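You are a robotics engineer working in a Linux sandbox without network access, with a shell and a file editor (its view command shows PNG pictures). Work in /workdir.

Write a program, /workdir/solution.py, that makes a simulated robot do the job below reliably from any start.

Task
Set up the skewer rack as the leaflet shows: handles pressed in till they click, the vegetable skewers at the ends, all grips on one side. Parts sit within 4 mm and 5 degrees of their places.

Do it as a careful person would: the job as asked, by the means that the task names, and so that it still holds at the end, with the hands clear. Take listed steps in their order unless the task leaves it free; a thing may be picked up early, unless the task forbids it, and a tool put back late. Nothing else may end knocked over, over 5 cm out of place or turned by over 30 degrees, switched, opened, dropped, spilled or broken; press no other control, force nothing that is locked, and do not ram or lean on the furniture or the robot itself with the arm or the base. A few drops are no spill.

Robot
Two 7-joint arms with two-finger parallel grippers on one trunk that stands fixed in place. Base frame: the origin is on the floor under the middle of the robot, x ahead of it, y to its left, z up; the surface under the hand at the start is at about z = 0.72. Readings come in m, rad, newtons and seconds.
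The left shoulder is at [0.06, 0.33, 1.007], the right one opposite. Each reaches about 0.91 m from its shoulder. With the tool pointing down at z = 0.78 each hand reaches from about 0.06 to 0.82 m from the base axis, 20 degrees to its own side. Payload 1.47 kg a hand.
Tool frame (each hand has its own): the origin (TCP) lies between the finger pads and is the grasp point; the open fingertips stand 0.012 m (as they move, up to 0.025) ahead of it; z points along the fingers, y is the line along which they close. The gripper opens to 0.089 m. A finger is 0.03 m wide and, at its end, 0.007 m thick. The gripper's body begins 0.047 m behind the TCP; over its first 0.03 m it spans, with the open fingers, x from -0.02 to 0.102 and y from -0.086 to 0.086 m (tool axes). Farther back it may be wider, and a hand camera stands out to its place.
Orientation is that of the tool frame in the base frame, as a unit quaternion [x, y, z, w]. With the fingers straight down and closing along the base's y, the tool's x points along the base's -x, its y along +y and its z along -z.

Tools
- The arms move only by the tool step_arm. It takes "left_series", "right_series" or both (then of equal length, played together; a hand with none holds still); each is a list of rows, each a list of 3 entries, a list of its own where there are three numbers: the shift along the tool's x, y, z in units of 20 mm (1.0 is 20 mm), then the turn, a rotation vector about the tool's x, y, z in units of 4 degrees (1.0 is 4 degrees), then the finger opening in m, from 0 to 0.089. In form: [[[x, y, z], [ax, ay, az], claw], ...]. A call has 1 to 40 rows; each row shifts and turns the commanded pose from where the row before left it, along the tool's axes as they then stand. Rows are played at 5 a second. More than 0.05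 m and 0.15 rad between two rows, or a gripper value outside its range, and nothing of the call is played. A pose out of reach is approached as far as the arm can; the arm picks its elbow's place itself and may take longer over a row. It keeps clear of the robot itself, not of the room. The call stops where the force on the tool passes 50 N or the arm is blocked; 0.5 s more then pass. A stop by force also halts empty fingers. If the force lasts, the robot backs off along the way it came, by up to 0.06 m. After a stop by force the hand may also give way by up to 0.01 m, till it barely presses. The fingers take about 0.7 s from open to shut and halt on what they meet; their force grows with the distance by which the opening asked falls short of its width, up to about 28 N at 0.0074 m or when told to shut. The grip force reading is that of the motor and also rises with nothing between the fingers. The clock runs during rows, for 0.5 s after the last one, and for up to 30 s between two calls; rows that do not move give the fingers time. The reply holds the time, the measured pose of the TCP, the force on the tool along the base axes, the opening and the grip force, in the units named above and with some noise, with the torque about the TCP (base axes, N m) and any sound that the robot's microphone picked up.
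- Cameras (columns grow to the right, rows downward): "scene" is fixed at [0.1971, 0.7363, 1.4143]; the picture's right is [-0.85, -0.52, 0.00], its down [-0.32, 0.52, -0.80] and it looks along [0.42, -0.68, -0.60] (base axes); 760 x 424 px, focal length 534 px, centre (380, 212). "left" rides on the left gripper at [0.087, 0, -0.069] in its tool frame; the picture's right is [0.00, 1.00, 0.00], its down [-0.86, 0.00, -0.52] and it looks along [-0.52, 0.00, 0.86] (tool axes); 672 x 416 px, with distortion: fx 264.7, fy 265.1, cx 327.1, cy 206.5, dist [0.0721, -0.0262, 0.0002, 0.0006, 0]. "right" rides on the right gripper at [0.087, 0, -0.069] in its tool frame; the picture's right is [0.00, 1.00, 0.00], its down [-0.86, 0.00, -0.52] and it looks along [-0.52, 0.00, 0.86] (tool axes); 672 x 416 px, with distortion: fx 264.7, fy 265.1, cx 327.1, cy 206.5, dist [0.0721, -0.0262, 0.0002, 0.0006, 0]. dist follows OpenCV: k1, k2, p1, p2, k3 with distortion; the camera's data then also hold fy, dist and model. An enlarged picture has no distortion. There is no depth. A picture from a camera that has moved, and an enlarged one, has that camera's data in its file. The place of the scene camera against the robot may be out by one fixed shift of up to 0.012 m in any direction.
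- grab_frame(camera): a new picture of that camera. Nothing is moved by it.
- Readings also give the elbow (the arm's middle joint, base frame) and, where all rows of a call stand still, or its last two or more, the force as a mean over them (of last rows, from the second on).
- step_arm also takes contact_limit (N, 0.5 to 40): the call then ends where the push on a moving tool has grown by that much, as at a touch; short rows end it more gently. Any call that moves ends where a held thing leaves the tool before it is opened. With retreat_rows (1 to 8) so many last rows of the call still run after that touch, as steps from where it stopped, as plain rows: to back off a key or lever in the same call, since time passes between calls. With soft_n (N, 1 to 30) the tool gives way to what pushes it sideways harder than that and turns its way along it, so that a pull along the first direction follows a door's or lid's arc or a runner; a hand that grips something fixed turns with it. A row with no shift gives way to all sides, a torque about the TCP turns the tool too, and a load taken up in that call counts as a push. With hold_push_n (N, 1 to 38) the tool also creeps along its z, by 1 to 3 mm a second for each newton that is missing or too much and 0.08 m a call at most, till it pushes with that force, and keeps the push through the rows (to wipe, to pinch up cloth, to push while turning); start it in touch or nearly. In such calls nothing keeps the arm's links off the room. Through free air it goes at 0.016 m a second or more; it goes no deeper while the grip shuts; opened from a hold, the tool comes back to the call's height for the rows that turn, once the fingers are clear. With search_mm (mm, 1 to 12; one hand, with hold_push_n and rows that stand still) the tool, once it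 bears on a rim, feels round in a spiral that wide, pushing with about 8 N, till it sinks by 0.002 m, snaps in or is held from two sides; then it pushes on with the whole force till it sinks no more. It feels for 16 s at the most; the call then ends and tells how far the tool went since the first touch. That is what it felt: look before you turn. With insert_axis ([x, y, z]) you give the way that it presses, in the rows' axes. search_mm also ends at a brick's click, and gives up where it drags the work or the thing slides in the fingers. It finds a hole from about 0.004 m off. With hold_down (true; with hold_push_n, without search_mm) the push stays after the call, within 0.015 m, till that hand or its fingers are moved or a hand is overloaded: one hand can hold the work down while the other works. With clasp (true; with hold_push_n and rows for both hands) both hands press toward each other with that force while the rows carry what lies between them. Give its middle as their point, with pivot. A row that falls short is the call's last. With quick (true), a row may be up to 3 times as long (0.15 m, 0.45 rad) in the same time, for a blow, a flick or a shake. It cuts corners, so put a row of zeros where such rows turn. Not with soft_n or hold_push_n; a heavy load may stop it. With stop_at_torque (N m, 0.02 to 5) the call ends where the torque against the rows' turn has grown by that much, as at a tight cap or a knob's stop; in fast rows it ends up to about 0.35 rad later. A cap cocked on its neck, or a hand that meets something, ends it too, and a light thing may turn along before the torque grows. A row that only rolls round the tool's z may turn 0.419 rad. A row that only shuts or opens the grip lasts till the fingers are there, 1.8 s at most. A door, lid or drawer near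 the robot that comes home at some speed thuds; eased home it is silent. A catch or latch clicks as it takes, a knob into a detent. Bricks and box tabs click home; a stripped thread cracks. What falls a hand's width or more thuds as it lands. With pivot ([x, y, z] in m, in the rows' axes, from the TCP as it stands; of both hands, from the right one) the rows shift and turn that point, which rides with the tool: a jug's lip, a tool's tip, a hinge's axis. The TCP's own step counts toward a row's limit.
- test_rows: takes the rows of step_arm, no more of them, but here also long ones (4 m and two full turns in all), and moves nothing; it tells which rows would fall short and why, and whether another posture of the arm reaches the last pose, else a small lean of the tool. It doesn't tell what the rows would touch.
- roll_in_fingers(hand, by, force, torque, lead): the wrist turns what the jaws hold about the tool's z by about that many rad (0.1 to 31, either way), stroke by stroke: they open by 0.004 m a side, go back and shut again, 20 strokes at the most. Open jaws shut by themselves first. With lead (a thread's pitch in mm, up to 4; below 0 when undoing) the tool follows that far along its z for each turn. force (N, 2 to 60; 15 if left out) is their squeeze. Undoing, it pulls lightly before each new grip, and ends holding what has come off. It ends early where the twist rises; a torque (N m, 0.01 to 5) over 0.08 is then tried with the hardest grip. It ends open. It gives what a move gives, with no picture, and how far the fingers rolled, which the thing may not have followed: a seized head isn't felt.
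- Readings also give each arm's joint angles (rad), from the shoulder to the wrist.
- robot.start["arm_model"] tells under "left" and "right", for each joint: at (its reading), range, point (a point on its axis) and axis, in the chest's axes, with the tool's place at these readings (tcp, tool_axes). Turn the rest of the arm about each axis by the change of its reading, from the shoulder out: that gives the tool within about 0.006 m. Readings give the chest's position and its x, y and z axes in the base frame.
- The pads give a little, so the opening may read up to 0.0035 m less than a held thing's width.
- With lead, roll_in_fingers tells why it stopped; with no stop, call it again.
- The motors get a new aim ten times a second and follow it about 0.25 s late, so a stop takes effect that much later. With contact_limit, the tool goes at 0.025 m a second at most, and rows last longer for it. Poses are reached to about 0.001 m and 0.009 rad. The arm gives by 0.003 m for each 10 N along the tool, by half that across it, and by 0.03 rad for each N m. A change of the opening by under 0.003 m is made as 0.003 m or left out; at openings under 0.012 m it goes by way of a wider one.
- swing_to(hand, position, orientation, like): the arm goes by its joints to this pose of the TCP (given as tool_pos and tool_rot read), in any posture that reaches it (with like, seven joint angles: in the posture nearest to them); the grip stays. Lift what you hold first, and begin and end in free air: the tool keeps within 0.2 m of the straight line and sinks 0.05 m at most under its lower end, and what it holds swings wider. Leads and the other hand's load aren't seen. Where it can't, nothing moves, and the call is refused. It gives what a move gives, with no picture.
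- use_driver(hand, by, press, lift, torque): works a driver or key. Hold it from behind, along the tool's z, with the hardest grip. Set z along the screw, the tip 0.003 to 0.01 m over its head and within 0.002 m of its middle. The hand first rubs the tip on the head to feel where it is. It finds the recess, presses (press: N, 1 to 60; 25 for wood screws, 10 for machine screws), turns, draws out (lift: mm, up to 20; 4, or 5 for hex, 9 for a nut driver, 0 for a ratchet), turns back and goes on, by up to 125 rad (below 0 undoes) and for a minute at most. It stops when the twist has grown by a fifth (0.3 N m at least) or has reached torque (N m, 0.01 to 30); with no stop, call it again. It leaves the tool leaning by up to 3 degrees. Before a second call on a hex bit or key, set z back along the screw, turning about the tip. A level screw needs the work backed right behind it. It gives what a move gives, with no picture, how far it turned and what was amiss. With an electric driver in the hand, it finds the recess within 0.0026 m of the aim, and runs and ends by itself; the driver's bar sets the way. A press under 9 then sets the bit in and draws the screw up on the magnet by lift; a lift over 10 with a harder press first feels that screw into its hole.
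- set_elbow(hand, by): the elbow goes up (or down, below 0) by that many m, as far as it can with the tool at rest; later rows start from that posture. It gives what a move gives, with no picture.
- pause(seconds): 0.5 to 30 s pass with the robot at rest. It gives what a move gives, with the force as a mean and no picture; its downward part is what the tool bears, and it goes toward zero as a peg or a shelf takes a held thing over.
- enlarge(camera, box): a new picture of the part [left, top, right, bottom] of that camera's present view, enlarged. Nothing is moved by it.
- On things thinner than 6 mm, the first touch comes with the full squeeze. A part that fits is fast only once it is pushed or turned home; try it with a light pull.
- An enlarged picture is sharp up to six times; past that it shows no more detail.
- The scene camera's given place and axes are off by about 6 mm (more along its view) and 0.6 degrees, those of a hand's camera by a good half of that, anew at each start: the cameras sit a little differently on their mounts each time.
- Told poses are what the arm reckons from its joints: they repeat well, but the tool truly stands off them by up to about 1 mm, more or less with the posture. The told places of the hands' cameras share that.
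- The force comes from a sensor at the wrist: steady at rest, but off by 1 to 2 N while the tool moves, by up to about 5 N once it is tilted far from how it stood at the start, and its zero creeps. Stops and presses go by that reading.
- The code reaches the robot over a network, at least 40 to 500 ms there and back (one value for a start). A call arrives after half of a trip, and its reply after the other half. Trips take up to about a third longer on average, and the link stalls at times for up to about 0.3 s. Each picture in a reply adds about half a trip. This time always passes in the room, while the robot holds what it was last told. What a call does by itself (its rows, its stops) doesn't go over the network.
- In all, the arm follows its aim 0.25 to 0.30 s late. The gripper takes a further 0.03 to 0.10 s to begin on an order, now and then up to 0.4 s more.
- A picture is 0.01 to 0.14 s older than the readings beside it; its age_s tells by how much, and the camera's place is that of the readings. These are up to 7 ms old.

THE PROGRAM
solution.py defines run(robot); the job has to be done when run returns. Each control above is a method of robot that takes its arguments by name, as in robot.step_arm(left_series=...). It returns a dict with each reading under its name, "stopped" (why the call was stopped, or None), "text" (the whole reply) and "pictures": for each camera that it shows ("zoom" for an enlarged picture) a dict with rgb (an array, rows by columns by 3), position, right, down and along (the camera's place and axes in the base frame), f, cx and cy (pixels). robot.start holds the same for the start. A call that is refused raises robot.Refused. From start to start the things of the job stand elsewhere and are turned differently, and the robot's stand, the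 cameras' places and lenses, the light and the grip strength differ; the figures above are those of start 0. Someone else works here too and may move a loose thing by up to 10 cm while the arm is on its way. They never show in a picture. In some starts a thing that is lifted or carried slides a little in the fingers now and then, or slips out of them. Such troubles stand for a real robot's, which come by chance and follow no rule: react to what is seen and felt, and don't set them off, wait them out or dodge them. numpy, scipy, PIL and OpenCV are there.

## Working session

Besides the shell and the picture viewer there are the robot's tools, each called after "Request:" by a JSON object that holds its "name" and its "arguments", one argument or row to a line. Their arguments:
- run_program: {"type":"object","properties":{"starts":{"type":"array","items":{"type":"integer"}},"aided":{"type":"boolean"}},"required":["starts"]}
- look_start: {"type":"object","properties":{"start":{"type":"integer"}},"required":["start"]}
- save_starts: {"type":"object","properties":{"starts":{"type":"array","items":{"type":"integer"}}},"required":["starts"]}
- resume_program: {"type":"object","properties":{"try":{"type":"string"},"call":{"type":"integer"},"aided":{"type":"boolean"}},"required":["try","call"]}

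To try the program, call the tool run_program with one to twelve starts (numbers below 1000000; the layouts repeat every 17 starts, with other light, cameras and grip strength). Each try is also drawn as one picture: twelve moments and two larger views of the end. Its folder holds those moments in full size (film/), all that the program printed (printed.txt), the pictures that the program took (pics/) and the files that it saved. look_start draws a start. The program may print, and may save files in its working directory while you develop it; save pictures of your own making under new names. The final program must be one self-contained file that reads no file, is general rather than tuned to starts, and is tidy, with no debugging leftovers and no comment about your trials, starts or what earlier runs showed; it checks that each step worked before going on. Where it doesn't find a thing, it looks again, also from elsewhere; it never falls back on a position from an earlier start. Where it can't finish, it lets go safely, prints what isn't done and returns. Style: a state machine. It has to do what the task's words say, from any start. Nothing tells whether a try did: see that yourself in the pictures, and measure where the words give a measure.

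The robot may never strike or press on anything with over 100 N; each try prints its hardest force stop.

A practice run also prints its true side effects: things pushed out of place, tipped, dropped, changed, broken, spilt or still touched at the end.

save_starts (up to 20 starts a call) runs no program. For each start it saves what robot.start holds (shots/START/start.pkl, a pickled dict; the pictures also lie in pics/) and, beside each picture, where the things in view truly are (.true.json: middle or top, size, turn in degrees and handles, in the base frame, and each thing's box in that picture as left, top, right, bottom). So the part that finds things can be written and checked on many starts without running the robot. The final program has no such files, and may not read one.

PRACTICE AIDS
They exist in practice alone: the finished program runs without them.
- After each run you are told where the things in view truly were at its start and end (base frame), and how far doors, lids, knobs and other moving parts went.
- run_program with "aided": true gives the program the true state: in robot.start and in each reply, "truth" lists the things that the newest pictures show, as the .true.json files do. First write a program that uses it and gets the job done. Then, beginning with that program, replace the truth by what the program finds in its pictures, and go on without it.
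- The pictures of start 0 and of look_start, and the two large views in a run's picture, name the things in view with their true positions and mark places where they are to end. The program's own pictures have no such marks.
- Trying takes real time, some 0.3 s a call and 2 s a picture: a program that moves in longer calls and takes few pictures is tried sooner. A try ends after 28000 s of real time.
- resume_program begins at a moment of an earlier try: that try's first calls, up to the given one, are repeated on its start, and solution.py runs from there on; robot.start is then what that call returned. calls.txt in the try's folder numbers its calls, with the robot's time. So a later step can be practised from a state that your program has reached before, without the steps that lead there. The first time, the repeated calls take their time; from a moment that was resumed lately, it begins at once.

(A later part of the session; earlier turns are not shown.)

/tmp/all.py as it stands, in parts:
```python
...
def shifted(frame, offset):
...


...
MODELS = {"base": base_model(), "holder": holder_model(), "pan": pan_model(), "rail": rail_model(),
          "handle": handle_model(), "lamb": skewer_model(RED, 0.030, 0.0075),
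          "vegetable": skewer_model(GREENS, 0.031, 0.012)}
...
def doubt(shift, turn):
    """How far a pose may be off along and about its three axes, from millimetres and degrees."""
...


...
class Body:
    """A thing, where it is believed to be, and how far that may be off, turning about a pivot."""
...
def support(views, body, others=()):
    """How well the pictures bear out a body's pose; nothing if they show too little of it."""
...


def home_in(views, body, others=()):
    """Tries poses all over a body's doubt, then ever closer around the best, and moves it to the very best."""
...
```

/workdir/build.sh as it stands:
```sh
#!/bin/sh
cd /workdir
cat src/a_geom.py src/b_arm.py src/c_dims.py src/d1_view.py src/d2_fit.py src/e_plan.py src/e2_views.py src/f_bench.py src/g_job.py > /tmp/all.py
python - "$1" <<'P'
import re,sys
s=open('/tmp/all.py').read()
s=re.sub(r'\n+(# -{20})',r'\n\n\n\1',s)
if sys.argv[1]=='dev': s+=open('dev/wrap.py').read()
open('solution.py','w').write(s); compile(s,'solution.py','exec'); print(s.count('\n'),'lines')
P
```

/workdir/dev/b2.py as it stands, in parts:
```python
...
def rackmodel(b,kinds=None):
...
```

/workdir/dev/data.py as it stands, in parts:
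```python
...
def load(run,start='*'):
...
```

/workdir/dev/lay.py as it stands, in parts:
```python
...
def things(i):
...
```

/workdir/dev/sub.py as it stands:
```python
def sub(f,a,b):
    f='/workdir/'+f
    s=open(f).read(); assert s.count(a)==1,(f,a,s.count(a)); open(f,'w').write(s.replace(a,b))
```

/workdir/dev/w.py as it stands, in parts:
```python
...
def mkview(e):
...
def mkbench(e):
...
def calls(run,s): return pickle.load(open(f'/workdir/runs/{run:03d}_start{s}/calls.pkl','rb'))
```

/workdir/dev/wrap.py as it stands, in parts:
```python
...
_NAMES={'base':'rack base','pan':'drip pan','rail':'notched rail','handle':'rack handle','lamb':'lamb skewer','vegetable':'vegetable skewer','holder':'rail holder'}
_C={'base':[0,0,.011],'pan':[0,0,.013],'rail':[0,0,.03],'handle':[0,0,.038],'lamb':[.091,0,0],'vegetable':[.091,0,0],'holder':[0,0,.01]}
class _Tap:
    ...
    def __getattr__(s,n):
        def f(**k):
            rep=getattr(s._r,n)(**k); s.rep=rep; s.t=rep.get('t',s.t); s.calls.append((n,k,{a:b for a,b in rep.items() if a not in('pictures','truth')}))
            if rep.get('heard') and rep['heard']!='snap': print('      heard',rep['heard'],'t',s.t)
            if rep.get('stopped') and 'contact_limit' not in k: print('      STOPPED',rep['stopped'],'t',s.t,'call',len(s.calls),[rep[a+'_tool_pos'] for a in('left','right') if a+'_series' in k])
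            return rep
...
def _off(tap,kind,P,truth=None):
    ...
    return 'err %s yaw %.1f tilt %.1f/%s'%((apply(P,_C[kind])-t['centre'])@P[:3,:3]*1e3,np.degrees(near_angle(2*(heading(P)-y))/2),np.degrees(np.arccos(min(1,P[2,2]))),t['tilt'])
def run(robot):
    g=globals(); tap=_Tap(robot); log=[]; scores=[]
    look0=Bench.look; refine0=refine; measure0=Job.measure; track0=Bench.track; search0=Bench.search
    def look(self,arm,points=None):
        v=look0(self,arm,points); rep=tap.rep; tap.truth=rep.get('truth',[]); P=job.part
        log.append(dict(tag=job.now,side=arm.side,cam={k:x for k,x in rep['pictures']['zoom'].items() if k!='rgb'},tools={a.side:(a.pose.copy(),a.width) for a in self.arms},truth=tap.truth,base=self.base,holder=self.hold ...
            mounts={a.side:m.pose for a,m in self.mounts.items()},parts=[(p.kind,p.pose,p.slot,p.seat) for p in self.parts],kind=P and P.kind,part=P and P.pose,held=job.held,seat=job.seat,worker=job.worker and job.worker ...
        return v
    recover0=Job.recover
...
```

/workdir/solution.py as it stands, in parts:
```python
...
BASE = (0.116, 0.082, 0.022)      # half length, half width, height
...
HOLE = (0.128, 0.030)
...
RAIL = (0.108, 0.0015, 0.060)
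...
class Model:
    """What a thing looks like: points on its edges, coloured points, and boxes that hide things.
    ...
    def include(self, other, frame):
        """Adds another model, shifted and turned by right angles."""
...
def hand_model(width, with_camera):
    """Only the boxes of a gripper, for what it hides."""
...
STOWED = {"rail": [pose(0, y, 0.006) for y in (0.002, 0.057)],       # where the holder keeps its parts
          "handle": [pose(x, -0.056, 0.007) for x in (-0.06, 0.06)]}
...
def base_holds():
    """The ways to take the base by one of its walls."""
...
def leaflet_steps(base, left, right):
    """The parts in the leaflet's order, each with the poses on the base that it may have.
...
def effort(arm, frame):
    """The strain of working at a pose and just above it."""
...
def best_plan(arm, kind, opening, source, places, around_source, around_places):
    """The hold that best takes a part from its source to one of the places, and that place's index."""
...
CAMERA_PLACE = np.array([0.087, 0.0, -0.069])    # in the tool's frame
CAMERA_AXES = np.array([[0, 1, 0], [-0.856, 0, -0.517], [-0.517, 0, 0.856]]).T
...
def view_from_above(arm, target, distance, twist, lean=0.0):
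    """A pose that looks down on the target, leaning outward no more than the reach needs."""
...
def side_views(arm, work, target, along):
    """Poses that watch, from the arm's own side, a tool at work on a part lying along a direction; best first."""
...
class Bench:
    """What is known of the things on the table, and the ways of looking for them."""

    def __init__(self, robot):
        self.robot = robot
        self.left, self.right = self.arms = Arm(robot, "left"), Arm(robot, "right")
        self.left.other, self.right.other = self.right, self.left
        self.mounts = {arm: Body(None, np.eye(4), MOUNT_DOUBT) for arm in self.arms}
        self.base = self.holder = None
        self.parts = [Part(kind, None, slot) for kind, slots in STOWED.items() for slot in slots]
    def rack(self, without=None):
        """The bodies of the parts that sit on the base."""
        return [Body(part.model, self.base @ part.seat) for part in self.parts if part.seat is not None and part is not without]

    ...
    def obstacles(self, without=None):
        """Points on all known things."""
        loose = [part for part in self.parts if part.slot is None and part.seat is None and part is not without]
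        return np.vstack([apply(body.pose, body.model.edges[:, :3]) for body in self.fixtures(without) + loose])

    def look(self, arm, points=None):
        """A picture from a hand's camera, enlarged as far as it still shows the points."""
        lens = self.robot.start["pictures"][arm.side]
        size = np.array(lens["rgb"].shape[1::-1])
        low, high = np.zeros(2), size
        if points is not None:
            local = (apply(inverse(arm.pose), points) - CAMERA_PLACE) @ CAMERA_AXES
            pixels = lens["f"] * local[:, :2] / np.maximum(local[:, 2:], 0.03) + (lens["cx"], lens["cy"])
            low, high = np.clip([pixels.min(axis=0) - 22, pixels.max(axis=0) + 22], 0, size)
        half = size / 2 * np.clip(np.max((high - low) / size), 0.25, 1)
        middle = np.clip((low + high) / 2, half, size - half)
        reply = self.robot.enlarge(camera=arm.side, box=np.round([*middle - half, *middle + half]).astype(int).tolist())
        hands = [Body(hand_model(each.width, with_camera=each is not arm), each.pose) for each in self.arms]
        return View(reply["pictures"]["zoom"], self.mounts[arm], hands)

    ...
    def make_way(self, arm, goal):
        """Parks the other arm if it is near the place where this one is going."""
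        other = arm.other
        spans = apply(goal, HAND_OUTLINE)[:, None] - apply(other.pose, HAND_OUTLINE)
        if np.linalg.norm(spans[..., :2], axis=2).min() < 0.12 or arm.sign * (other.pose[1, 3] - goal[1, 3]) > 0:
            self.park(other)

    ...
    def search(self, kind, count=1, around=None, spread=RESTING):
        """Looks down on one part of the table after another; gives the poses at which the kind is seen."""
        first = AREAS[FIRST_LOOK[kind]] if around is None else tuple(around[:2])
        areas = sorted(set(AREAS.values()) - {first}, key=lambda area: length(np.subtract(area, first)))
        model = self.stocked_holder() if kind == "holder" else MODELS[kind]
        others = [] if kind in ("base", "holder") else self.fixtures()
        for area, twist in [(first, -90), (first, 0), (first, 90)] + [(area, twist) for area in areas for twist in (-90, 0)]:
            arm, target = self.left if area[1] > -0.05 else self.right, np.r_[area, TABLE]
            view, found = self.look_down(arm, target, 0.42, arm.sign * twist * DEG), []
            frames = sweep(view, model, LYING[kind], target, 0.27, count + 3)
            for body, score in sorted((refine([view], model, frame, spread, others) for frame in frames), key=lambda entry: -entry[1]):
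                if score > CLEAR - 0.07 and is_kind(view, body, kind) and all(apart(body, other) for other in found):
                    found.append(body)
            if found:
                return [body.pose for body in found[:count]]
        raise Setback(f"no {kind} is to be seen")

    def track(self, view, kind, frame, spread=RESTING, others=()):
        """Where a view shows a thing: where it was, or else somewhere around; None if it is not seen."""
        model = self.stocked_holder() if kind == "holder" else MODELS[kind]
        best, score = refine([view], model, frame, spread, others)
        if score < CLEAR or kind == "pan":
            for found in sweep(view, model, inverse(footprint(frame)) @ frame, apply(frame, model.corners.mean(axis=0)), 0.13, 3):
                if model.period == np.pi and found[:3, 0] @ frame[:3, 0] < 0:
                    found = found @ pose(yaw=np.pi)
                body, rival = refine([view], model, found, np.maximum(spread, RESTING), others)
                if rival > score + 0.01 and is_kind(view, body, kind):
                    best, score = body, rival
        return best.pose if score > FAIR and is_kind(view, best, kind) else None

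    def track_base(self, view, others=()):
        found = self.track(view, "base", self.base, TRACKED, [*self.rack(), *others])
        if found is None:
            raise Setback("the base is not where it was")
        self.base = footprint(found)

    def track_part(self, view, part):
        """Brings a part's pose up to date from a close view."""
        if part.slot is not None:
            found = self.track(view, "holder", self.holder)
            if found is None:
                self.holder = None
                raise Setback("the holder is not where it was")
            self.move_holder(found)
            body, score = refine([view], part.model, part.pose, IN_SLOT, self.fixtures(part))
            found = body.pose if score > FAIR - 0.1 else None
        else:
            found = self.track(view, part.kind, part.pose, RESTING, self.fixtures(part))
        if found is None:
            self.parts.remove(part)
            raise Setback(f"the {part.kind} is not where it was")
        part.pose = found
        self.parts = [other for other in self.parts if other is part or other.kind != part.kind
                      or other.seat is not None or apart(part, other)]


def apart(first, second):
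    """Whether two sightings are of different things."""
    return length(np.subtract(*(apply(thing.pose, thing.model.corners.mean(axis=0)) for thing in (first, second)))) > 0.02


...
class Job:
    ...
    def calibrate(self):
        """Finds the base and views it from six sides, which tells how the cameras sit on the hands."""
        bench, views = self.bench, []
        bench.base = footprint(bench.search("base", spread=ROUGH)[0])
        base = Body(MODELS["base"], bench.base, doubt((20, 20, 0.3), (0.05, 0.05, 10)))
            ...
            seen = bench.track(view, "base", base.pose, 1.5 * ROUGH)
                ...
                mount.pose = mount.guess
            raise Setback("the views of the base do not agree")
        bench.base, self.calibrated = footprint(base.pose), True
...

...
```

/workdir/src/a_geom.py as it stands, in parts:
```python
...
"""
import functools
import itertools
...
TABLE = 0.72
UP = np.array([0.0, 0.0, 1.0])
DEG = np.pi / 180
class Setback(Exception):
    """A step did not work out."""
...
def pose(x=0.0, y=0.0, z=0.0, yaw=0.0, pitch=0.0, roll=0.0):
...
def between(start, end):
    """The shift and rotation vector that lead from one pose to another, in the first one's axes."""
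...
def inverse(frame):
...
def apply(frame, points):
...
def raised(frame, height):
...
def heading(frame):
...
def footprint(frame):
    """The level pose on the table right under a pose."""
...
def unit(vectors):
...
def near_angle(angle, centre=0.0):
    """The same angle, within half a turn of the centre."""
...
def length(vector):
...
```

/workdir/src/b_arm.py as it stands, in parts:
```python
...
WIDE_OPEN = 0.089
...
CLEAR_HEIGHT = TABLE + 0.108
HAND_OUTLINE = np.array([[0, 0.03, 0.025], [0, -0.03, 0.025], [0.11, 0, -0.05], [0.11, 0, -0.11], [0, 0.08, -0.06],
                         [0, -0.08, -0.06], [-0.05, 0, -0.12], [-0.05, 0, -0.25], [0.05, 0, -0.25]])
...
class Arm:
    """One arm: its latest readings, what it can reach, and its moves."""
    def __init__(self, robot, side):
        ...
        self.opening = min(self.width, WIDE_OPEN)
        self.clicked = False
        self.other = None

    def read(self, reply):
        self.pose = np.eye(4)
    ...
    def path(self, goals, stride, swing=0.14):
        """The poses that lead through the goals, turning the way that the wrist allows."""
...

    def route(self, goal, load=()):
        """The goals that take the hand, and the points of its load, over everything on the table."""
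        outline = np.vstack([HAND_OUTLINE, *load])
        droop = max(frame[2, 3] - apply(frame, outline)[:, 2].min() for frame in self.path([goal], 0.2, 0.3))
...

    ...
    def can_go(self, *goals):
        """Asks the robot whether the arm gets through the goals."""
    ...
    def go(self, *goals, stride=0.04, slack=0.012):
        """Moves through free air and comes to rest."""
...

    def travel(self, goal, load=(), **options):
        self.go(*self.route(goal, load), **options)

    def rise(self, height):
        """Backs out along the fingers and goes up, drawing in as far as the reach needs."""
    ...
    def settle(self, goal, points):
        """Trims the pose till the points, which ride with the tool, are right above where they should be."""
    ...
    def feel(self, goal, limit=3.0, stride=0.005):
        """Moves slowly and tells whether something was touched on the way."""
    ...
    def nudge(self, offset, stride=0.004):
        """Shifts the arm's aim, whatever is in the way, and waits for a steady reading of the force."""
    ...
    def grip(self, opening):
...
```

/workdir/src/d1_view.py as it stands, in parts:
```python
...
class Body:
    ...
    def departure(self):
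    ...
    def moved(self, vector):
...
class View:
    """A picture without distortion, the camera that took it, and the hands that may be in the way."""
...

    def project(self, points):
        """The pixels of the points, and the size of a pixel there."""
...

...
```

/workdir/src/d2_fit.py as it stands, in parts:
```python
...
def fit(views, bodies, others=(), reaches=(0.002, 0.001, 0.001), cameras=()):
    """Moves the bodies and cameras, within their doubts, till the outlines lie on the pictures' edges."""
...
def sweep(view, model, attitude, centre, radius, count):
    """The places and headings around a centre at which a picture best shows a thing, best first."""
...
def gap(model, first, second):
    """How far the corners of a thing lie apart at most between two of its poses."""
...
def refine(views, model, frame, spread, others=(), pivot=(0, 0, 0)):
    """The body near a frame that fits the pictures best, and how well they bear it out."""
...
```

```bash
cd /workdir; cat > dev/b3.py <<'P'
exec(open('/workdir/dev/b2.py').read().split('def old')[0])
def work(a):
    run,s=a; L=load(run,s); R=[]; rng=np.random.default_rng(1)
    B=[e for e in L if e['tag']=='approach'][0]['base']
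    for i,e in enumerate(L[:-1]):
        if e['tag'] in('carry','align') and L[i-1]['tag']!=e['tag'] :
            v=mkview(e); b=mkbench(e); m=rackmodel(b); T=e['tools'][e['worker']][0]; part=Body(MODELS[e['kind']],T@e['held']); sc=[]
            for d in (0,0.012,0.03):
                a=rng.uniform(0,6.3); r=Body(m,shifted(B,d*np.array([np.cos(a),np.sin(a),0])),doubt(1.5,0.15)); home_in([v],r,[part])
                sc.append(support([v],r,[part]))
            R.append((e['tag'],e['kind'],s,i,*sc))
    return R
jobs=[(13,d.split('start')[1]) for d in glob.glob('/workdir/runs/013_start*')]
R=sum(mp.Pool(2).map(work,jobs),[])
np.set_printoptions(precision=2)
for tag in('carry','align'):
  for k in('pan','rail','handle','lamb','vegetable'):
    A=np.array([r[4:] for r in R if r[:2]==(tag,k)]); print(tag,k,len(A),'true',np.percentile(A[:,0],[0,10,50]),'12mm',np.percentile(A[:,1],[50,90,100]),'30mm',np.percentile(A[:,2],[50,90,100]))
for run,s,i in((12,0,66),(13,42,77)):
    L=load(run,s)
    for j in(i-1,i): print(s,j,[(t['centre'],t['yaw']) for t in L[j]['truth'] if 'skewer' in t['name'] and t['centre'][2]<0.76 and 'base' not in t['name']])
P
time python dev/b3.py
```

```text
carry pan 12 true [0.73 0.77 0.79] 12mm [0.42 0.73 0.74] 30mm [0.38 0.5  0.53]
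carry rail 24 true [0.63 0.64 0.66] 12mm [0.54 0.63 0.68] 30mm [0.26 0.33 0.42]
carry handle 26 true [0.51 0.58 0.65] 12mm [0.54 0.62 0.68] 30mm [0.27 0.33 0.45]
carry lamb 45 true [0.48 0.52 0.59] 12mm [0.44 0.55 0.63] 30mm [0.15 0.27 0.36]
carry vegetable 20 true [0.46 0.49 0.53] 12mm [0.45 0.55 0.59] 30mm [0.1  0.14 0.23]
align pan 12 true [0.71 0.72 0.73] 12mm [0.52 0.63 0.69] 30mm [0.32 0.37 0.47]
align rail 24 true [0.55 0.59 0.67] 12mm [0.49 0.66 0.68] 30mm [0.28 0.38 0.41]
align handle 26 true [0.5  0.58 0.64] 12mm [0.53 0.65 0.72] 30mm [0.3  0.38 0.44]
align lamb 43 true [0.42 0.5  0.58] 12mm [0.44 0.53 0.55] 30mm [0.17 0.26 0.3 ]
align vegetable 20 true [0.43 0.44 0.5 ] 12mm [0.43 0.47 0.5 ] 30mm [0.24 0.38 0.41]
0 65 [([0.566, -0.238, 0.737], -93.0), ([0.553, -0.401, 0.737], -95.0), ([0.56, -0.319, 0.737], -93.0), ([0.556, -0.36, 0.737], -94.0), ([0.564, -0.299, 0.725], -94.0)]
0 66 [([0.566, -0.238, 0.737], -93.0), ([0.553, -0.401, 0.737], -95.0), ([0.581, -0.275, 0.737], -94.0), ([0.556, -0.36, 0.737], -94.0), ([0.564, -0.299, 0.725], -94.0)]
42 76 [([0.633, -0.169, 0.737], -92.0), ([0.626, -0.292, 0.737], -93.0), ([0.632, -0.23, 0.725], -93.0)]
42 77 [([0.641, -0.254, 0.737], -93.0), ([0.626, -0.292, 0.737], -93.0), ([0.632, -0.23, 0.725], -93.0)]
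real	0m29.915s
user	0m57.425s
sys	0m0.463s
```

```bash
cd /workdir; cp -r src src_v1; python - <<'P'
import sys; sys.path.insert(0,'dev')
from sub import sub
# arm: cargo
sub('src/b_arm.py','''        self.clicked = False
        self.other = None
''','''        self.clicked = False
        self.cargo = []      # points around what it holds, in the tool's frame
        self.other = None
''')
sub('src/b_arm.py','''    def route(self, goal, load=()):
        """The goals that take the hand, and the points of its load, over everything on the table."""
        outline = np.vstack([HAND_OUTLINE, *load])''','''    def route(self, goal):
        """The goals that take the hand and its cargo over everything on the table."""
        outline = np.vstack([HAND_OUTLINE, *self.cargo])''')
sub('src/b_arm.py','''    def travel(self, goal, load=(), **options):
        self.go(*self.route(goal, load), **options)
''','''    def travel(self, goal, **options):
        self.go(*self.route(goal), **options)
''')
sub('src/d1_view.py','''    def project(self, points):''','''    def shift(self, seen, known):
        """Corrects the camera's pose so that a thing seen at one pose appears at the known one."""
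        self.slip.pose = self.slip.pose @ inverse(self.pose) @ known @ inverse(seen) @ self.pose

    def project(self, points):''')
P
cat > src/f_bench.py <<'P'
# ------------------------------------------------------------------------- what is on the table

SKEWERS = ("lamb", "vegetable")
AREAS = {"middle": (0.60, 0.03), "left": (0.68, 0.33), "right": (0.62, -0.29)}
FIRST_LOOK = {"base": "middle", "holder": "left", "pan": "left", "rail": "left", "handle": "left",
              "lamb": "right", "vegetable": "right"}
LYING = {"base": pose(), "holder": pose(), "pan": pose(), "rail": pose(z=RAIL[1], roll=np.pi / 2),
         "handle": pose(z=0.006, roll=88 * DEG), "lamb": pose(z=0.017), "vegetable": pose(z=0.017)}
CLEAR, FAIR, FAINT = 0.62, 0.45, 0.32        # support for a thing that is surely, probably or possibly there
MOUNT_DOUBT = doubt((3, 3, 8), 0.4)
POSTURE_DOUBT = doubt(0.4, 0.08)             # of a camera, between two postures of its arm
ROUGH = doubt((5, 5, 10), (0.6, 0.6, 3))     # of a thing seen by a camera whose mount is not known yet
RESTING = doubt((4, 4, 1.5), (0.5, 0.7, 2))
SURVEYED = doubt(1.5, 0.15)
IN_SLOT = doubt((1.5, 1.2, 0.7), (2, 0.4, 0.7))


@dataclass(eq=False)
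class Part:
    kind: str
    pose: np.ndarray
    slot: np.ndarray = None    # its pose in the holder, as long as it stands there
    seat: np.ndarray = None    # its pose on the base, once it is there

    @property
    def model(self):
        return MODELS[self.kind]


def apart(first, second):
    """Whether two sightings are of different things."""
    return length(np.subtract(*(apply(thing.pose, thing.model.corners.mean(axis=0)) for thing in (first, second)))) > 0.02


class Bench:
    """What is known of the things on the table, and the ways of looking for them."""

    def __init__(self, robot):
        self.robot = robot
        self.left, self.right = self.arms = Arm(robot, "left"), Arm(robot, "right")
        self.left.other, self.right.other = self.right, self.left
        self.mounts = {arm: Body(None, np.eye(4), MOUNT_DOUBT) for arm in self.arms}
        self.calibrated = False
        self.base = self.holder = None
        self.parts = [Part(kind, None, slot) for kind, slots in STOWED.items() for slot in slots]

    def rack(self, without=None):
        """The bodies of the parts that sit on the base."""
        return [Body(part.model, self.base @ part.seat) for part in self.parts if part.seat is not None and part is not without]

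    def model(self, kind, without=None):
        """The looks of a thing; the base and the holder with the parts that are on them."""
        if kind not in ("base", "holder"):
            return MODELS[kind]
        model = Model(MODELS[kind].period).include(MODELS[kind], pose())
        for part in self.parts:
            place = part.seat if kind == "base" else part.slot
            if place is not None and part is not without:
                model.include(part.model, place)
                model.period = max(model.period, part.model.period)
        return model

    def fixtures(self, without=None):
        return [Body(self.model("base", without), self.base), Body(self.model("holder", without), self.holder)]

    def obstacles(self, without=None):
        """Points on all known things."""
        loose = [part for part in self.parts if part.slot is None and part.seat is None and part is not without]
        return np.vstack([apply(body.pose, body.model.edges[:, :3]) for body in self.fixtures(without) + loose])

    def move_holder(self, frame):
        self.holder = footprint(frame)
        for part in self.parts:
            if part.slot is not None:
                part.pose = self.holder @ part.slot

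    def look(self, arm, points=None):
        """A picture from a hand's camera, enlarged as far as it still shows the points."""
        lens = self.robot.start["pictures"][arm.side]
        size = np.array(lens["rgb"].shape[1::-1])
        low, high = np.zeros(2), size
        if points is not None:
            local = (apply(inverse(arm.pose), points) - CAMERA_PLACE) @ CAMERA_AXES
            pixels = lens["f"] * local[:, :2] / np.maximum(local[:, 2:], 0.03) + (lens["cx"], lens["cy"])
            low, high = np.clip([pixels.min(axis=0) - 22, pixels.max(axis=0) + 22], 0, size)
        half = size / 2 * np.clip(np.max((high - low) / size), 0.25, 1)
        middle = np.clip((low + high) / 2, half, size - half)
        reply = self.robot.enlarge(camera=arm.side, box=np.round([*middle - half, *middle + half]).astype(int).tolist())
        hands = [Body(hand_model(each.width, with_camera=each is not arm), each.pose) for each in self.arms]
        return View(reply["pictures"]["zoom"], self.mounts[arm], hands)

    def park(self, arm):
        goal = view_from_above(arm, np.array([0.52, arm.sign * 0.38, TABLE]), 0.36, -arm.sign * 90 * DEG)
        arm.travel(goal, slack=0.05)

    def make_way(self, arm, goal):
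        """Parks the other arm if it is near the place where this one is going."""
        other = arm.other
        spans = apply(goal, HAND_OUTLINE)[:, None] - apply(other.pose, np.vstack([HAND_OUTLINE, *other.cargo]))
        if np.linalg.norm(spans[..., :2], axis=2).min() < 0.12 or arm.sign * (other.pose[1, 3] - goal[1, 3]) > 0:
            self.park(other)

    def look_down(self, arm, target, distance, twist, lean=0.0, points=None):
        goal = view_from_above(arm, target, distance, arm.sign * twist, lean)
        self.make_way(arm, goal)
        arm.opening = WIDE_OPEN
        arm.travel(goal, slack=0.06)
        return self.look(arm, points)

    def is_loose(self, view, body, kind):
        """Whether a sighting is of its kind rather than of a like one, and not of a part on the base."""
        if kind in SKEWERS and kind != max(SKEWERS, key=lambda name: support([view], Body(MODELS[name], body.pose))):
            return False
        return all(apart(body, other) for other in self.rack() if other.model is body.model)

    def search(self, kind, count=1, around=None, spread=RESTING):
        """Looks down on one part of the table after another; gives the poses at which the kind is seen."""
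        first = AREAS[FIRST_LOOK[kind]] if around is None else tuple(around[:2])
        areas = sorted(set(AREAS.values()) - {first}, key=lambda area: length(np.subtract(area, first)))
        model, others = self.model(kind), [] if kind in ("base", "holder") else self.fixtures()
        enough = FAIR if len(model.boxes) > len(MODELS[kind].boxes) else CLEAR - 0.07
        for area, twist in [(first, -90), (first, 0), (first, 90)] + [(area, twist) for area in areas for twist in (-90, 0)]:
            arm, target = self.left if area[1] > -0.05 else self.right, np.r_[area, TABLE]
            view, found = self.look_down(arm.other if len(arm.cargo) else arm, target, 0.42, twist * DEG), []
            frames = sweep(view, model, LYING[kind], target, 0.27, count + 3)
            for body, score in sorted((refine([view], model, frame, spread, others) for frame in frames), key=lambda entry: -entry[1]):
                if score > enough and self.is_loose(view, body, kind) and all(apart(body, other) for other in found):
                    found.append(body)
            if found:
                return [body.pose for body in found[:count]]
        raise Setback(f"no {kind} is to be seen")

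    def track(self, view, kind, frame, spread=RESTING, others=(), enough=FAIR):
        """Where a view shows a thing: where it was, or else somewhere around; None if it is not seen."""
        model = self.model(kind)
        best, score = refine([view], model, frame, spread, others)
        if score < CLEAR or kind == "pan":
            for found in sweep(view, model, inverse(footprint(frame)) @ frame, apply(frame, model.corners.mean(axis=0)), 0.13, 3):
                body, rival = refine([view], model, turned_like(found, frame, model), np.maximum(spread, RESTING), others)
                if rival > score + (0.01 if kind == "pan" else 0.05) and self.is_loose(view, body, kind):
                    best, score = body, rival
        return best.pose if score > enough and self.is_loose(view, best, kind) else None

    def track_part(self, view, part):
        """Brings a part's pose up to date from a close view."""
        if part.slot is not None:
            found = self.track(view, "holder", self.holder)
            if found is None:
                self.holder = None
                raise Setback("the holder is not where it was")
            self.move_holder(found)
            body, score = refine([view], part.model, part.pose, IN_SLOT, self.fixtures(part))
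            found = body.pose if score > FAINT else None
        else:
            found = self.track(view, part.kind, part.pose, RESTING, self.fixtures(part))
        if found is None:
            self.parts.remove(part)
            raise Setback(f"the {part.kind} is not where it was")
        part.pose = found
        self.parts = [other for other in self.parts if other is part or other.kind != part.kind
                      or other.seat is not None or apart(part, other)]

    def base_has_moved(self, view, others=()):
        found = self.track(view, "base", self.base, SURVEYED, others, FAINT)
        return found is None or gap(MODELS["base"], footprint(found), self.base) > 0.007

    def survey(self, arms):
        """Finds the base and views it from three sides with each arm; gives the views.

        The first survey also tells how the cameras sit on the hands.
        """
        spread, views = RESTING if self.calibrated else 1.5 * ROUGH, []
        found = self.search("base", around=None if self.base is None else self.base[:3, 3], spread=spread)[0]
        found = footprint(found if self.base is None else turned_like(found, self.base, MODELS["base"]))
        base = Body(MODELS["base"], found, doubt((20, 20, 0.3), (0.05, 0.05, 10)))
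        self.base = found
        for arm, (twist, lean) in itertools.product(arms, ((-115, 0), (0, 25), (115, 0))):
            view = self.look_down(arm, raised(found, BASE[2])[:3, 3], 0.27, twist * DEG, lean * DEG, apply(found, self.model("base").corners))
            seen = self.track(view, "base", found, spread, enough=FAINT)
            if seen is None or gap(base.model, seen, found) > 0.04:
                raise Setback("the base is not where it was")
            view.slip.spread = POSTURE_DOUBT
            view.shift(seen, found)
            views.append(view)
        mounts = [] if self.calibrated else list(self.mounts.values())
        fit(views, [base], self.rack(), (0.003, 0.003, 0.002, 0.001, 0.001), [*mounts, *(view.slip for view in views)])
        if any(length(view.slip.departure() / POSTURE_DOUBT) > 8 for view in views) or support(views, base, self.rack()) < FAIR:
            for mount in mounts:
                mount.pose = mount.guess
            raise Setback("the views of the base do not agree")
        self.base, self.calibrated = footprint(base.pose), True
        return views
P
cat >> src/d2_fit.py <<'P'


def turned_like(frame, example, model):
    """Of the poses at which a thing looks the same, the one that points the way of the example."""
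    return frame @ pose(yaw=np.pi) if model.period == np.pi and frame[:3, 0] @ example[:3, 0] < 0 else frame
P
cat > src/g_job.py <<'P'
# -------------------------------------------------------------------------------------- the job

@dataclass(frozen=True)
class Handling:
    name: str
    opening: float       # of the fingers on their way to the part
    release: float       # of the fingers as they let it go
    thickness: float     # what they read while they hold it
    pinch: float         # how far ahead of the TCP they hold it
    mouth: float         # its height over the seat as it meets the rim
    entered: float       # its height over the seat once it is surely past the rim
    lowest: float        # how low the fingers can take it
    slide: np.ndarray    # how far it may lie off in the fingers
    play: np.ndarray     # how far it may sit off its seat


HANDLING = {
    "pan": Handling("drip pan", 0.024, 0.016, 0.003, 0.014, 0.016, 0.011, 0.005,
                    doubt((3, 0.5, 3), (5, 3, 0.7)), doubt(3.7, (3.5, 2.5, 4))),
    "rail": Handling("rail", 0.024, 0.020, 0.003, 0.010, 0.014, 0.008, -0.003,
                     doubt((3, 0.3, 3), (0.7, 3, 0.3)), doubt(3.7, (7, 2.5, 2))),
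    "handle": Handling("handle", 0.038, 0.036, 0.0155, 0.006, 0.013, 0.007, -0.003,
                       doubt((2.5, 0.3, 2), (4, 3, 0.7)), doubt(3.7, 5)),
    **{kind: Handling(f"{kind} skewer", 0.028, 0.026, 0.0107, 0.016, 0.011, 0.008, -0.003,
                      doubt((3, 0.3, 2), (2, 3, 0.7)), doubt((3, 3.7, 5), (20, 3.5, 3))) for kind in SKEWERS}}
HOVER = 0.011            # above the rim, while the cameras measure
EASY_REACH = 0.752       # from the left shoulder to the far handle, seen from above
LONGEST_PULL = 0.044     # on the base
SIDEWAYS_GIVE = 0.00022  # how far to yield for each newton
PATIENCE = 8             # setbacks for one step of the leaflet


class Job:
    """The state machine. Each state is a method that returns the next one.

    After survey and make_room, each part goes through choose, approach, grasp, carry, align,
    insert, press (handles only), let_go and check. A last survey inspects the skewers before
    finish. A setback leads to recover; too many lead to give_up.
    """

    def __init__(self, robot):
        self.bench, self.refusal = Bench(robot), robot.Refused
        self.steps = []                 # the kinds and seats of the leaflet, in its order
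        self.part = self.worker = self.hold = self.seat = None
        self.held = None                # the pose of the part in the tool's frame, while it is held
        self.tare = np.zeros(3)
        self.last_seen = None           # where a part got lost
        self.surveyed = False           # whether the rack has been surveyed since it was last touched
        self.setbacks = collections.Counter()
        self.approaches = self.insertions = 0

    def run(self):
        state = self.survey
        while state is not None:
            try:
                state = state()
            except (Setback, self.refusal) as trouble:
                state = self.set_back(f"{state.__name__}: {trouble}")

    def set_back(self, reason):
        print(reason)
        self.setbacks[len(self.todo)] += 1
        return self.recover if self.setbacks[len(self.todo)] <= PATIENCE else self.give_up

    @property
    def todo(self):
        filled = [part.seat for part in self.bench.parts]
        return [(kind, seats) for kind, seats in self.steps if not any(seat is each for seat in seats for each in filled)]

    @property
    def handling(self):
        return HANDLING[self.part.kind]

    def aim(self, height=0.0):
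        """The tool's pose that has the held part so high over its seat."""
        return raised(self.bench.base @ self.seat @ inverse(self.held), height)

    def take(self, held):
        """Notes how the part lies in the fingers, or that they are empty."""
        self.held = held
        self.worker.cargo = [] if held is None else apply(held, self.part.model.corners)

    def is_holding(self):
        return self.held is not None and abs(self.worker.width - self.handling.thickness) < max(0.0018, 0.25 * self.handling.thickness)

    def keep_hold(self):
        if not self.is_holding():
            raise Setback(f"the {self.handling.name} has left the fingers")

    def sits(self, part, body, score):
        """Whether a fitted body shows the part in its seat."""
        return score > FAINT and np.all(abs(between(self.bench.base @ part.seat, body.pose)) < HANDLING[part.kind].play)

    def survey(self):
        """Measures the base's pose, and whether the skewers and the latest part sit in their seats."""
        bench = self.bench
        if not bench.calibrated:
            arms = bench.arms
        elif self.held is not None:
            arms = [self.worker.other]
        else:
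            arms = [bench.right if not self.todo or self.todo[0][0] in SKEWERS else bench.left]
        views = bench.survey(arms)
        self.surveyed = True
        for part in [part for part in bench.parts if part.seat is not None and (part.kind in SKEWERS or part is self.part)]:
            others = [Body(bench.model("base", part), bench.base)]
            body, score = refine(views, part.model, bench.base @ part.seat, 0.8 * HANDLING[part.kind].play, others)
            if not self.sits(part, body, score):
                part.seat, part.pose = None, body.pose
                if score < FAIR or not bench.is_loose(views[0], body, part.kind):
                    bench.parts.remove(part)
                    self.last_seen = body.pose[:3, 3]
                return self.set_back(f"survey: the {HANDLING[part.kind].name} is not in its seat")
        if self.held is not None:
            return self.carry
        return self.choose if self.steps else self.make_room

    def make_room(self):
        """Lays out the steps, and draws the base a little closer if its far end is beyond easy reach."""
        bench, arm = self.bench, self.bench.left
        ends = apply(bench.base, [(-HOLE[0], 0, 0), (HOLE[0], 0, 0)])
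        excess = np.linalg.norm((ends - arm.shoulder)[:, :2], axis=1).max() - EASY_REACH
        if excess < 0:
            self.steps = leaflet_steps(bench.base, *bench.arms)
            return self.choose
        self.worker, self.surveyed = arm, False
        way = unit((arm.shoulder * (1, 0.45, 1) - bench.base[:3, 3]) * (1, 1, 0))
        hold = bench.base @ min(base_holds(), key=lambda hold: effort(arm, bench.base @ hold)
                                + 3 * abs(np.cross(unit(bench.base[:3, :3] @ hold[:3, 3] * (1, 1, 0)), way)[2]))
        bench.make_way(arm, hold)
        arm.opening = 0.055
        arm.travel(raised(hold, 0.04))
        if bench.base_has_moved(bench.look(arm)):
            raise Setback("the base is not where it was")
        if arm.feel(hold, 4) and arm.pose[2, 3] > hold[2, 3] + 0.004:
            raise Setback("the fingers met something above the base")
        arm.grip(0)
        self.steps = leaflet_steps(bench.base, *bench.arms)
        arm.nudge(way * min(excess + 0.025, LONGEST_PULL), stride=0.006)
        arm.grip(0.055)
        arm.rise(0.11)
        return self.survey

    def choose(self):
        """Picks the next part, and looks for it if its place is not known."""
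        bench, todo = self.bench, self.todo
        if not self.surveyed and (not todo or todo[0][0] in SKEWERS and self.worker is bench.left and self.part is None):
            return self.survey
        if not todo:
            return self.finish
        if bench.holder is None:
            bench.move_holder(bench.search("holder")[0])
        kind = todo[0][0]
        spare = [part for part in bench.parts if part.kind == kind and part.seat is None]
        if not spare:
            count = sum(wanted == kind for wanted, _ in todo) if kind in SKEWERS else 1
            spare = [Part(kind, frame) for frame in bench.search(kind, count, self.last_seen)]
            bench.parts += spare
        self.part = self.part if self.part in spare else min(spare, key=lambda part: length(part.pose[:2, 3] - bench.base[:2, 3]))
        self.last_seen, self.approaches = None, 0
        return self.approach

    def plan(self):
        """Settles which arm takes the part, how it holds it and which way round it is seated."""
        bench, part, seats = self.bench, self.part, self.todo[0][1]
        beside_seat = np.vstack([np.zeros((0, 3))] + [apply(body.pose, body.model.edges[:, :3]) for body in bench.rack()])
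        for arm in sorted(bench.arms, key=lambda arm: length(part.pose[:3, 3] - arm.shoulder)):
            plan = best_plan(arm, part.kind, self.handling.opening, part.pose, [bench.base @ seat for seat in seats],
                             bench.obstacles(without=part), beside_seat)
            if plan:
                self.worker, self.hold, self.seat = arm, plan[0], seats[plan[1]]
                return
        raise Setback(f"no arm can take the {self.handling.name} to its seat")

    def approach(self):
        """Comes down over the part and looks at it from two heights; begins anew if it has been moved."""
        bench, part, views = self.bench, self.part, []
        self.approaches += 1
        if self.approaches > 4:
            raise Setback(f"the views of the {self.handling.name} do not agree")
        self.plan()
        bench.make_way(self.worker, part.pose @ self.hold)
        self.worker.opening = self.handling.opening
        self.worker.travel(raised(part.pose @ self.hold, 0.11), slack=0.04)
        for height in (0.11, 0.04):
            if views:
                self.worker.go(raised(part.pose @ self.hold, height))
            views.append(bench.look(self.worker, None if height > 0.1 else apply(part.pose, part.model.corners)))
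            before = part.pose
            bench.track_part(views[-1], part)
            if gap(part.model, before, part.pose) > (0.02 if height > 0.1 else 0.008):
                return self.approach
        body = Body(part.model, part.pose, RESTING if part.slot is None else IN_SLOT)
        level = footprint(part.pose) @ LYING[part.kind]
        if gap(part.model, level, part.pose) < 0.004:
            body = Body(part.model, level, doubt((4, 4, 0.4), (0.2, 0.2, 2)))
        fit(views, [body], bench.fixtures(part))
        part.pose = body.pose
        return self.grasp

    def grasp(self):
        worker, part = self.worker, self.part
        goal = part.pose @ self.hold
        worker.go(raised(goal, 0.032))
        if worker.feel(goal, 4):
            if worker.pose[2, 3] > goal[2, 3] + 0.004:
                raise Setback(f"the fingers met something above the {self.handling.name}")
            worker.nudge(0.0015 * UP)
        worker.grip(0)
        self.take(shifted(inverse(self.hold), -between(goal, worker.pose)[:3] * (1, 0, 1)))
        if not self.is_holding():
            self.take(None)
            raise Setback(f"the fingers missed the {self.handling.name}")
        part.slot, self.insertions, self.surveyed = None, 0, False
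        return self.carry

    def post_watcher(self):
        """Brings the free hand to where its camera sees the seat from the side."""
        watcher, place = self.worker.other, self.bench.base @ self.seat
        watcher.opening = WIDE_OPEN
        target = np.r_[apply(place, self.part.model.corners).mean(axis=0)[:2], TABLE + 0.045]
        for post in side_views(watcher, self.aim(), target, place[:3, 0])[:12]:
            if watcher.can_go(*watcher.route(post)):
                return watcher.travel(post, slack=0.04)
        raise Setback(f"the {watcher.side} arm finds no place to watch from")

    def carry(self):
        """Lifts the part, takes it over the rack and, if the base is still there, down to its seat."""
        bench, worker, part = self.bench, self.worker, self.part
        self.post_watcher()
        if worker.pose[2, 3] < CLEAR_HEIGHT:
            worker.go(raised(worker.pose, 0.03), stride=0.015)
        worker.go(*worker.route(self.aim())[:-1], stride=0.03, slack=0.04)
        self.keep_hold()
        view = bench.look(worker.other, apply(bench.base, bench.model("base").corners))
        if not self.surveyed and bench.base_has_moved(view, [Body(part.model, worker.pose @ self.held)]):
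            return self.survey
        if worker.feel(self.aim(self.handling.mouth + HOVER), 3):
            worker.go(raised(worker.pose, HOVER))
        return self.align

    def measure(self, part):
        """Fits a part near its seat to new pictures from both hands, and gives its support."""
        bench, others = self.bench, self.bench.rack(without=self.part)
        corners = np.vstack([part.corners(), apply(bench.base @ self.seat, part.model.corners)])
        margin = np.vstack([corners + offset for offset in 0.025 * np.vstack([np.eye(3), -np.eye(3)])])
        side, top = views = [bench.look(self.worker.other, margin), bench.look(self.worker, margin)]
        side.slip.spread, top.slip.spread = 3 * POSTURE_DOUBT, 1.5 * POSTURE_DOUBT
        rack, base = Body(bench.model("base", self.part), bench.base, SURVEYED), Body(MODELS["base"], bench.base)
        home_in([side], rack, [part])
        if not self.surveyed and (gap(base.model, rack.pose, base.pose) > 0.008 or support([side], rack, [part]) < FAINT):
            raise Setback("the base is not where it was")
        side.shift(rack.pose, base.pose)
        fit(views, [base], [part, *others], (0.002, 0.001), [side.slip, top.slip])
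        home_in(views, part, [base, *others])
        fit(views, [base, part], others, (0.0015, 0.001, 0.001), [side.slip, top.slip])
        return support(views, part, [base, *others])

    def align(self):
        """Measures how the part lies in the fingers and brings it right over its seat."""
        worker, handling, model = self.worker, self.handling, self.part.model
        for _ in range(4):
            worker.grip(0)
            self.keep_hold()
            part = Body(model, worker.pose @ self.held, handling.slide, apply(inverse(self.held), handling.pinch * Z))
            if self.measure(part) < FAINT:
                raise Setback(f"the {handling.name} does not show in the fingers")
            self.take(inverse(worker.pose) @ part.pose)
            goal = self.aim(handling.mouth + HOVER)
            if gap(model, part.pose, goal @ self.held) < 0.005:
                return self.insert
            worker.go(goal)
        raise Setback(f"the {handling.name} does not come to rest over its seat")

    def height(self):
        return self.worker.pose[2, 3] - self.aim()[2, 3]

    def push(self):
        return self.worker.force - self.tare

    def sink(self, depth):
        """Goes down a little, yielding to what pushes sideways; gives the move."""
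        offset = np.r_[np.clip(self.push()[:2] * SIDEWAYS_GIVE, -0.002, 0.002), -depth]
        self.worker.nudge(offset)
        return offset

    def insert(self):
        """Lowers the part into its seat by feel; if it lands on the rim, lifts it for another look."""
        worker, handling = self.worker, self.handling
        side_step = 0.0012 * np.array([(0, 0, 0), (0, 0, 0), (0, 1, 0), (0, -1, 0), (1, 0, 0), (-1, 0, 0)])[self.insertions % 6]
        offset = (self.bench.base @ self.seat)[:3, :3] @ side_step
        start = shifted(self.aim(handling.mouth + 0.004), offset)
        worker.go(start)
        worker.settle(start, apply(self.held, self.part.model.corners[::2]))
        self.tare, worker.clicked, self.surveyed = worker.force, False, False
        worker.feel(shifted(self.aim(handling.lowest), offset), 2.5, stride=0.002)
        for _ in range(7):
            if self.height() < handling.lowest + 0.006 or self.push()[2] > 6:
                break
            self.sink(0.003)
        self.keep_hold()
        if self.height() < handling.entered:
            return self.press if self.part.kind == "handle" else self.let_go
        self.insertions += 1
        worker.go(raised(worker.pose, 0.008), self.aim(handling.mouth + HOVER), stride=0.008)
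        if self.insertions % 3 == 0:
            raise Setback(f"the {handling.name} does not enter its seat")
        return self.align

    def press(self):
        """Presses the handle down till it clicks."""
        for _ in range(3):
            moves = []
            while not self.worker.clicked and self.push()[2] < 41 and len(moves) < 18:
                moves.append(self.sink(0.0035 if self.push()[2] < 35 else 0.002))
            if moves:
                self.worker.nudge(-0.85 * np.sum(moves, axis=0), stride=0.008)
            if self.worker.clicked:
                return self.let_go
        raise Setback("the handle does not click")

    def let_go(self):
        """Opens the fingers and leaves; the click has already told that a handle sits."""
        self.worker.grip(self.handling.release)
        self.take(None)
        self.part.seat = self.seat
        if self.part.kind == "handle":
            self.part = None
        self.worker.rise(0.11)
        return self.choose if self.part is None else self.check

    def check(self):
        """Looks whether the part sits in its seat."""
        body = Body(self.part.model, self.bench.base @ self.seat, 0.8 * self.handling.play)
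        if not self.sits(self.part, body, self.measure(body)):
            raise Setback(f"the {self.handling.name} does not seem to sit in its seat")
        self.part = None
        return self.choose

    def recover(self):
        """Keeps a part that is still held, or else clears the hand; then takes stock of the rack."""
        worker = self.worker
        if self.held is not None and not self.is_holding():
            self.take(None)
            self.bench.parts.remove(self.part)
            self.part, self.last_seen = None, worker.pose[:3, 3]
        if self.held is None and worker is not None and worker.pose[2, 3] < CLEAR_HEIGHT + 0.06:
            worker.grip(min(worker.width + 0.02, 0.055))
            worker.rise(0.11)
        return self.survey

    def give_up(self):
        """Puts a part that is still held back where it came from."""
        try:
            if self.is_holding():
                worker, goal = self.worker, self.part.pose @ inverse(self.held)
                worker.travel(raised(goal, 0.03), stride=0.03)
                worker.feel(raised(goal, -0.01), 5)
                worker.grip(self.handling.release)
                self.take(None)
                worker.rise(0.11)
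        except (Setback, self.refusal) as trouble:
            print(f"give_up: {trouble}")
        return self.finish

    def finish(self):
        for arm in self.bench.arms:
            try:
                self.bench.park(arm)
            except (Setback, self.refusal) as trouble:
                print(f"finish: {trouble}")
        missing = [HANDLING[kind].name for kind, _ in self.todo] if self.steps else ["all parts"]
        print("Not in place: " + ", ".join(missing) if missing else "The skewer rack is set up.")
        return None


def run(robot):
    Job(robot).run()
P
sed -i 's/^import functools/import collections\nimport functools/' src/a_geom.py
python - <<'P'
import sys; sys.path.insert(0,'dev')
from sub import sub
s=open('dev/wrap.py').read()
i=s.index('def run(robot):')
s=s[:i]+'''def _judge(tap,job):
    if 'truth' not in tap.start or job.bench.base is None: return
    seen={}
    for arm in job.bench.arms:
        try: job.bench.look_down(arm,job.bench.base[:3,3],0.36,0.0); seen.update({(t['name'],tuple(t['centre'])):t for t in tap.truth})
        except Exception as e: print('judge',e)
        job.bench.park(arm)
    T=list(seen.values()); b=[t for t in T if 'rack base' in t['name']][0]; y=heading(job.bench.base); yt=y+near_angle(2*(b['yaw']*DEG-y))/2
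    B=pose(*b['centre'][:2],TABLE,np.clip(y,yt-0.5*DEG,yt+0.5*DEG)); out=[]; ok=True
    for kind,seats in job.steps:
        P=B@seats[0]; c=[(length(apply(P,_C[kind])-t['centre']),i,t) for i,t in enumerate(T) if _NAMES[kind] in t['name']]
        if not c: out.append(kind[0]+'?'); ok=False; continue
        d,_,t=min(c); a=np.degrees(near_angle(2*(t['yaw']*DEG+(np.pi/2 if kind in('handle','lamb','vegetable') else 0)-heading(P)))/2)
        ok&=d<0.004 and np.hypot(a,t['tilt'])<5
        out.append('%s%.1f'%(kind[0],d*1e3 if kind not in SKEWERS else np.copysign(d*1e3,(t['centre']-apply(P,_C[kind]))@P[:3,0]))+('/%.0f/%d'%(a,t['tilt']) if abs(a)>1.6 or t['tilt']>1 else ''))
    print('JUDGE','ok' if ok else 'BAD',' '.join(out))
def run(robot):
    g=globals(); tap=_Tap(robot); log=[]; scores=[]
    look0=Bench.look; refine0=refine; measure0=Job.measure; track0=Bench.track; search0=Bench.search; survey0=Bench.survey; sits0=Job.sits
    def look(self,arm,points=None):
        v=look0(self,arm,points); rep=tap.rep; tap.truth=rep.get('truth',[]); P=job.part
        log.append(dict(tag=job.now,side=arm.side,cam={k:x for k,x in rep['pictures']['zoom'].items() if k!='rgb'},tools={a.side:(a.pose.copy(),a.width) for a in self.arms},truth=tap.truth,base=self.base,holder=self.holder,
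            mounts={a.side:m.pose for a,m in self.mounts.items()},parts=[(p.kind,p.pose,p.slot,p.seat) for p in self.parts],kind=P and P.kind,part=P and P.pose,held=job.held,seat=job.seat,worker=job.worker and job.worker.side,t=tap.t,call=len(tap.calls)))
        return v
    recover0=Job.recover
    def recover1(self):
        if self.held is not None and not self.is_holding() and 'truth' in robot.start:
            tap.pause(seconds=1.0); seen={}
            for cam in ('left','right','scene'):
                rep=tap.grab_frame(camera=cam); log.append(dict(tag='drop',side=cam,cam={k:x for k,x in rep['pictures'][cam].items() if k!='rgb'},truth=rep['truth'],tools={a.side:(a.pose.copy(),a.width) for a in self.bench.arms}))
                for t in rep['truth']:
                    if _NAMES[self.part.kind] in t['name']: seen[tuple(t['centre'])]=t
            print('    DROP',self.part.kind,'from',np.round(self.part.pose[:3,3],3).tolist(),'tool',self.worker.pose[:3,3].round(3).tolist(),[(t['centre'],t['yaw'],t['tilt']) for t in seen.values()])
        return recover0(self)
    Job.recover=recover1
    def refine1(*a,**k): r=refine0(*a,**k); scores.append(round(float(r[1]),2)); return r
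    def track(self,view,kind,*a,**k):
        scores.clear(); P=track0(self,view,kind,*a,**k); print('    #%d track'%(len(log)-1),kind,scores,'NONE' if P is None else _off(tap,kind,P)); return P
    def search(self,kind,*a,**k):
        scores.clear()
        try: r=search0(self,kind,*a,**k)
        except Setback: print('    #%d search'%(len(log)-1),kind,scores,'NONE'); raise
        print('    #%d search'%(len(log)-1),kind,scores,[_off(tap,kind,P) for P in r]); return r
    def survey(self,arms):
        v=survey0(self,arms); print('    surveyed',_off(tap,'base',self.base),'slips',[round(length(x.slip.departure()/POSTURE_DOUBT),1) for x in v],'sup %.2f'%support(v,Body(MODELS['base'],self.base),self.rack())); return v
    def sits(self,part,body,score):
        r=sits0(self,part,body,score)
        if self.now=='survey': print('    sits',part.kind,r,'%.2f'%score,between(self.bench.base@part.seat,body.pose)*np.r_[[1e3]*3,[1/DEG]*3],_off(tap,part.kind,body.pose))
        return r
    def measure(self,part):
        s=measure0(self,part); tr=log[-1]['truth']+log[-2]['truth']
        print('    #%d measure %.2f moved'%(len(log)-2,s),part.departure()*np.r_[[1e3]*3,[1/DEG]*3],_off(tap,self.part.kind,part.pose,tr),'| base',_off(tap,'base',self.bench.base,tr)[:30]); return s
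    Bench.look=look; g['refine']=refine1; Job.measure=measure; Bench.track=track; Bench.search=search; Bench.survey=survey; Job.sits=sits
    for name in 'choose survey make_room approach grasp carry align insert press let_go check recover give_up finish'.split()+[n for n in g.get('_MORE',[])]:
        def wrap(f,name=name):
            def state(self):
                self.now=name
                if name not in('choose','align','let_go','check','carry'): print('%s%s t=%.0f call %d'%('' if name in('approach','survey','make_room','finish','recover','give_up') else '  ',name,tap.t,len(tap.calls)),self.part.kind if name=='approach' else '')
                r=f(self); w=self.worker
                if name=='approach' and r.__name__=='grasp': print('    ',w.side,'hold pitch/roll',np.degrees(np.arcsin(self.hold[:2,2])),_off(tap,self.part.kind,self.part.pose))
                if name=='grasp': print('     width',w.width)
                if name=='carry' and r.__name__=='survey': print('carry: base moved?')
                if name in('insert','press'): print('     height %.1f'%(self.height()*1e3),'push',self.push(),'->',r.__name__)
                return r
            state.__name__=name; return state
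        setattr(Job,name,wrap(getattr(Job,name)))
    with open('out.txt','w',buffering=1) as fh, contextlib.redirect_stdout(fh):
        job=Job(tap); job.now='start'
        try:
            if '_inject' in g: _inject(job,tap)
            job.run(); job.now='judge'; _judge(tap,job)
        except Exception: traceback.print_exc(file=sys.stdout); print('CRASH',tap.calls[-1][2].get('text','')[:300])
        print('cpu %.0f'%time.process_time())
    pickle.dump(log,open('log.pkl','wb')); pickle.dump(tap.calls,open('calls.pkl','wb'))
'''
s=s.replace("if rep.get('stopped') and 'contact_limit' not in k:","if rep.get('stopped') and 'as was asked' not in rep['stopped']:")
open('dev/wrap.py','w').write(s)
P
./build.sh dev
cat > dev/lint.py <<'P'
import ast,builtins,sys,re
s=open('/workdir/solution.py').read().split('# ---- development wrapper')[0]; t=ast.parse(s)
names={n.id for n in ast.walk(t) if isinstance(n,ast.Name) and isinstance(n.ctx,ast.Store)}|{n.name for n in ast.walk(t) if isinstance(n,(ast.FunctionDef,ast.ClassDef))}|{n.arg for n in ast.walk(t) if isinstance(n,ast.arg)}|{(a.asname or a.name) for n in ast.walk(t) if isinstance(n,(ast.Import,ast.ImportFrom)) for a in n.names}|{n.name for n in ast.walk(t) if isinstance(n,ast.ExceptHandler)}
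used={n.id for n in ast.walk(t) if isinstance(n,ast.Name) and isinstance(n.ctx,ast.Load)}; attrs={n.attr for n in ast.walk(t) if isinstance(n,ast.Attribute) and isinstance(n.ctx,ast.Load)}
print('undefined',used-names-set(dir(builtins))); print('unused',names-used-attrs-{'_','run','__init__'})
st={n.attr for n in ast.walk(t) if isinstance(n,ast.Attribute) and isinstance(n.ctx,ast.Store)}
print('attrs never read',st-attrs)
own={n.attr for n in ast.walk(t) if isinstance(n,ast.Attribute) and re.fullmatch(r'(self|bench|worker|watcher|arm|view|part|handling|body|self\.bench|self\.worker|self\.handling)',ast.unparse(n.value))}
print('attrs never set',own-st-names); print('long lines',[i+1 for i,l in enumerate(s.split('\n')) if len(l)>125], s.count('\n'))
P
python dev/lint.py
```

```text
1585 lines
undefined set()
unused {None, 'FINGER_THICKNESS'}
attrs never read {'elbow'}
attrs never set set()
long lines [341, 402, 441, 618, 671, 731, 966, 1043, 1055, 1095, 1104, 1195, 1270, 1401] 1491
```

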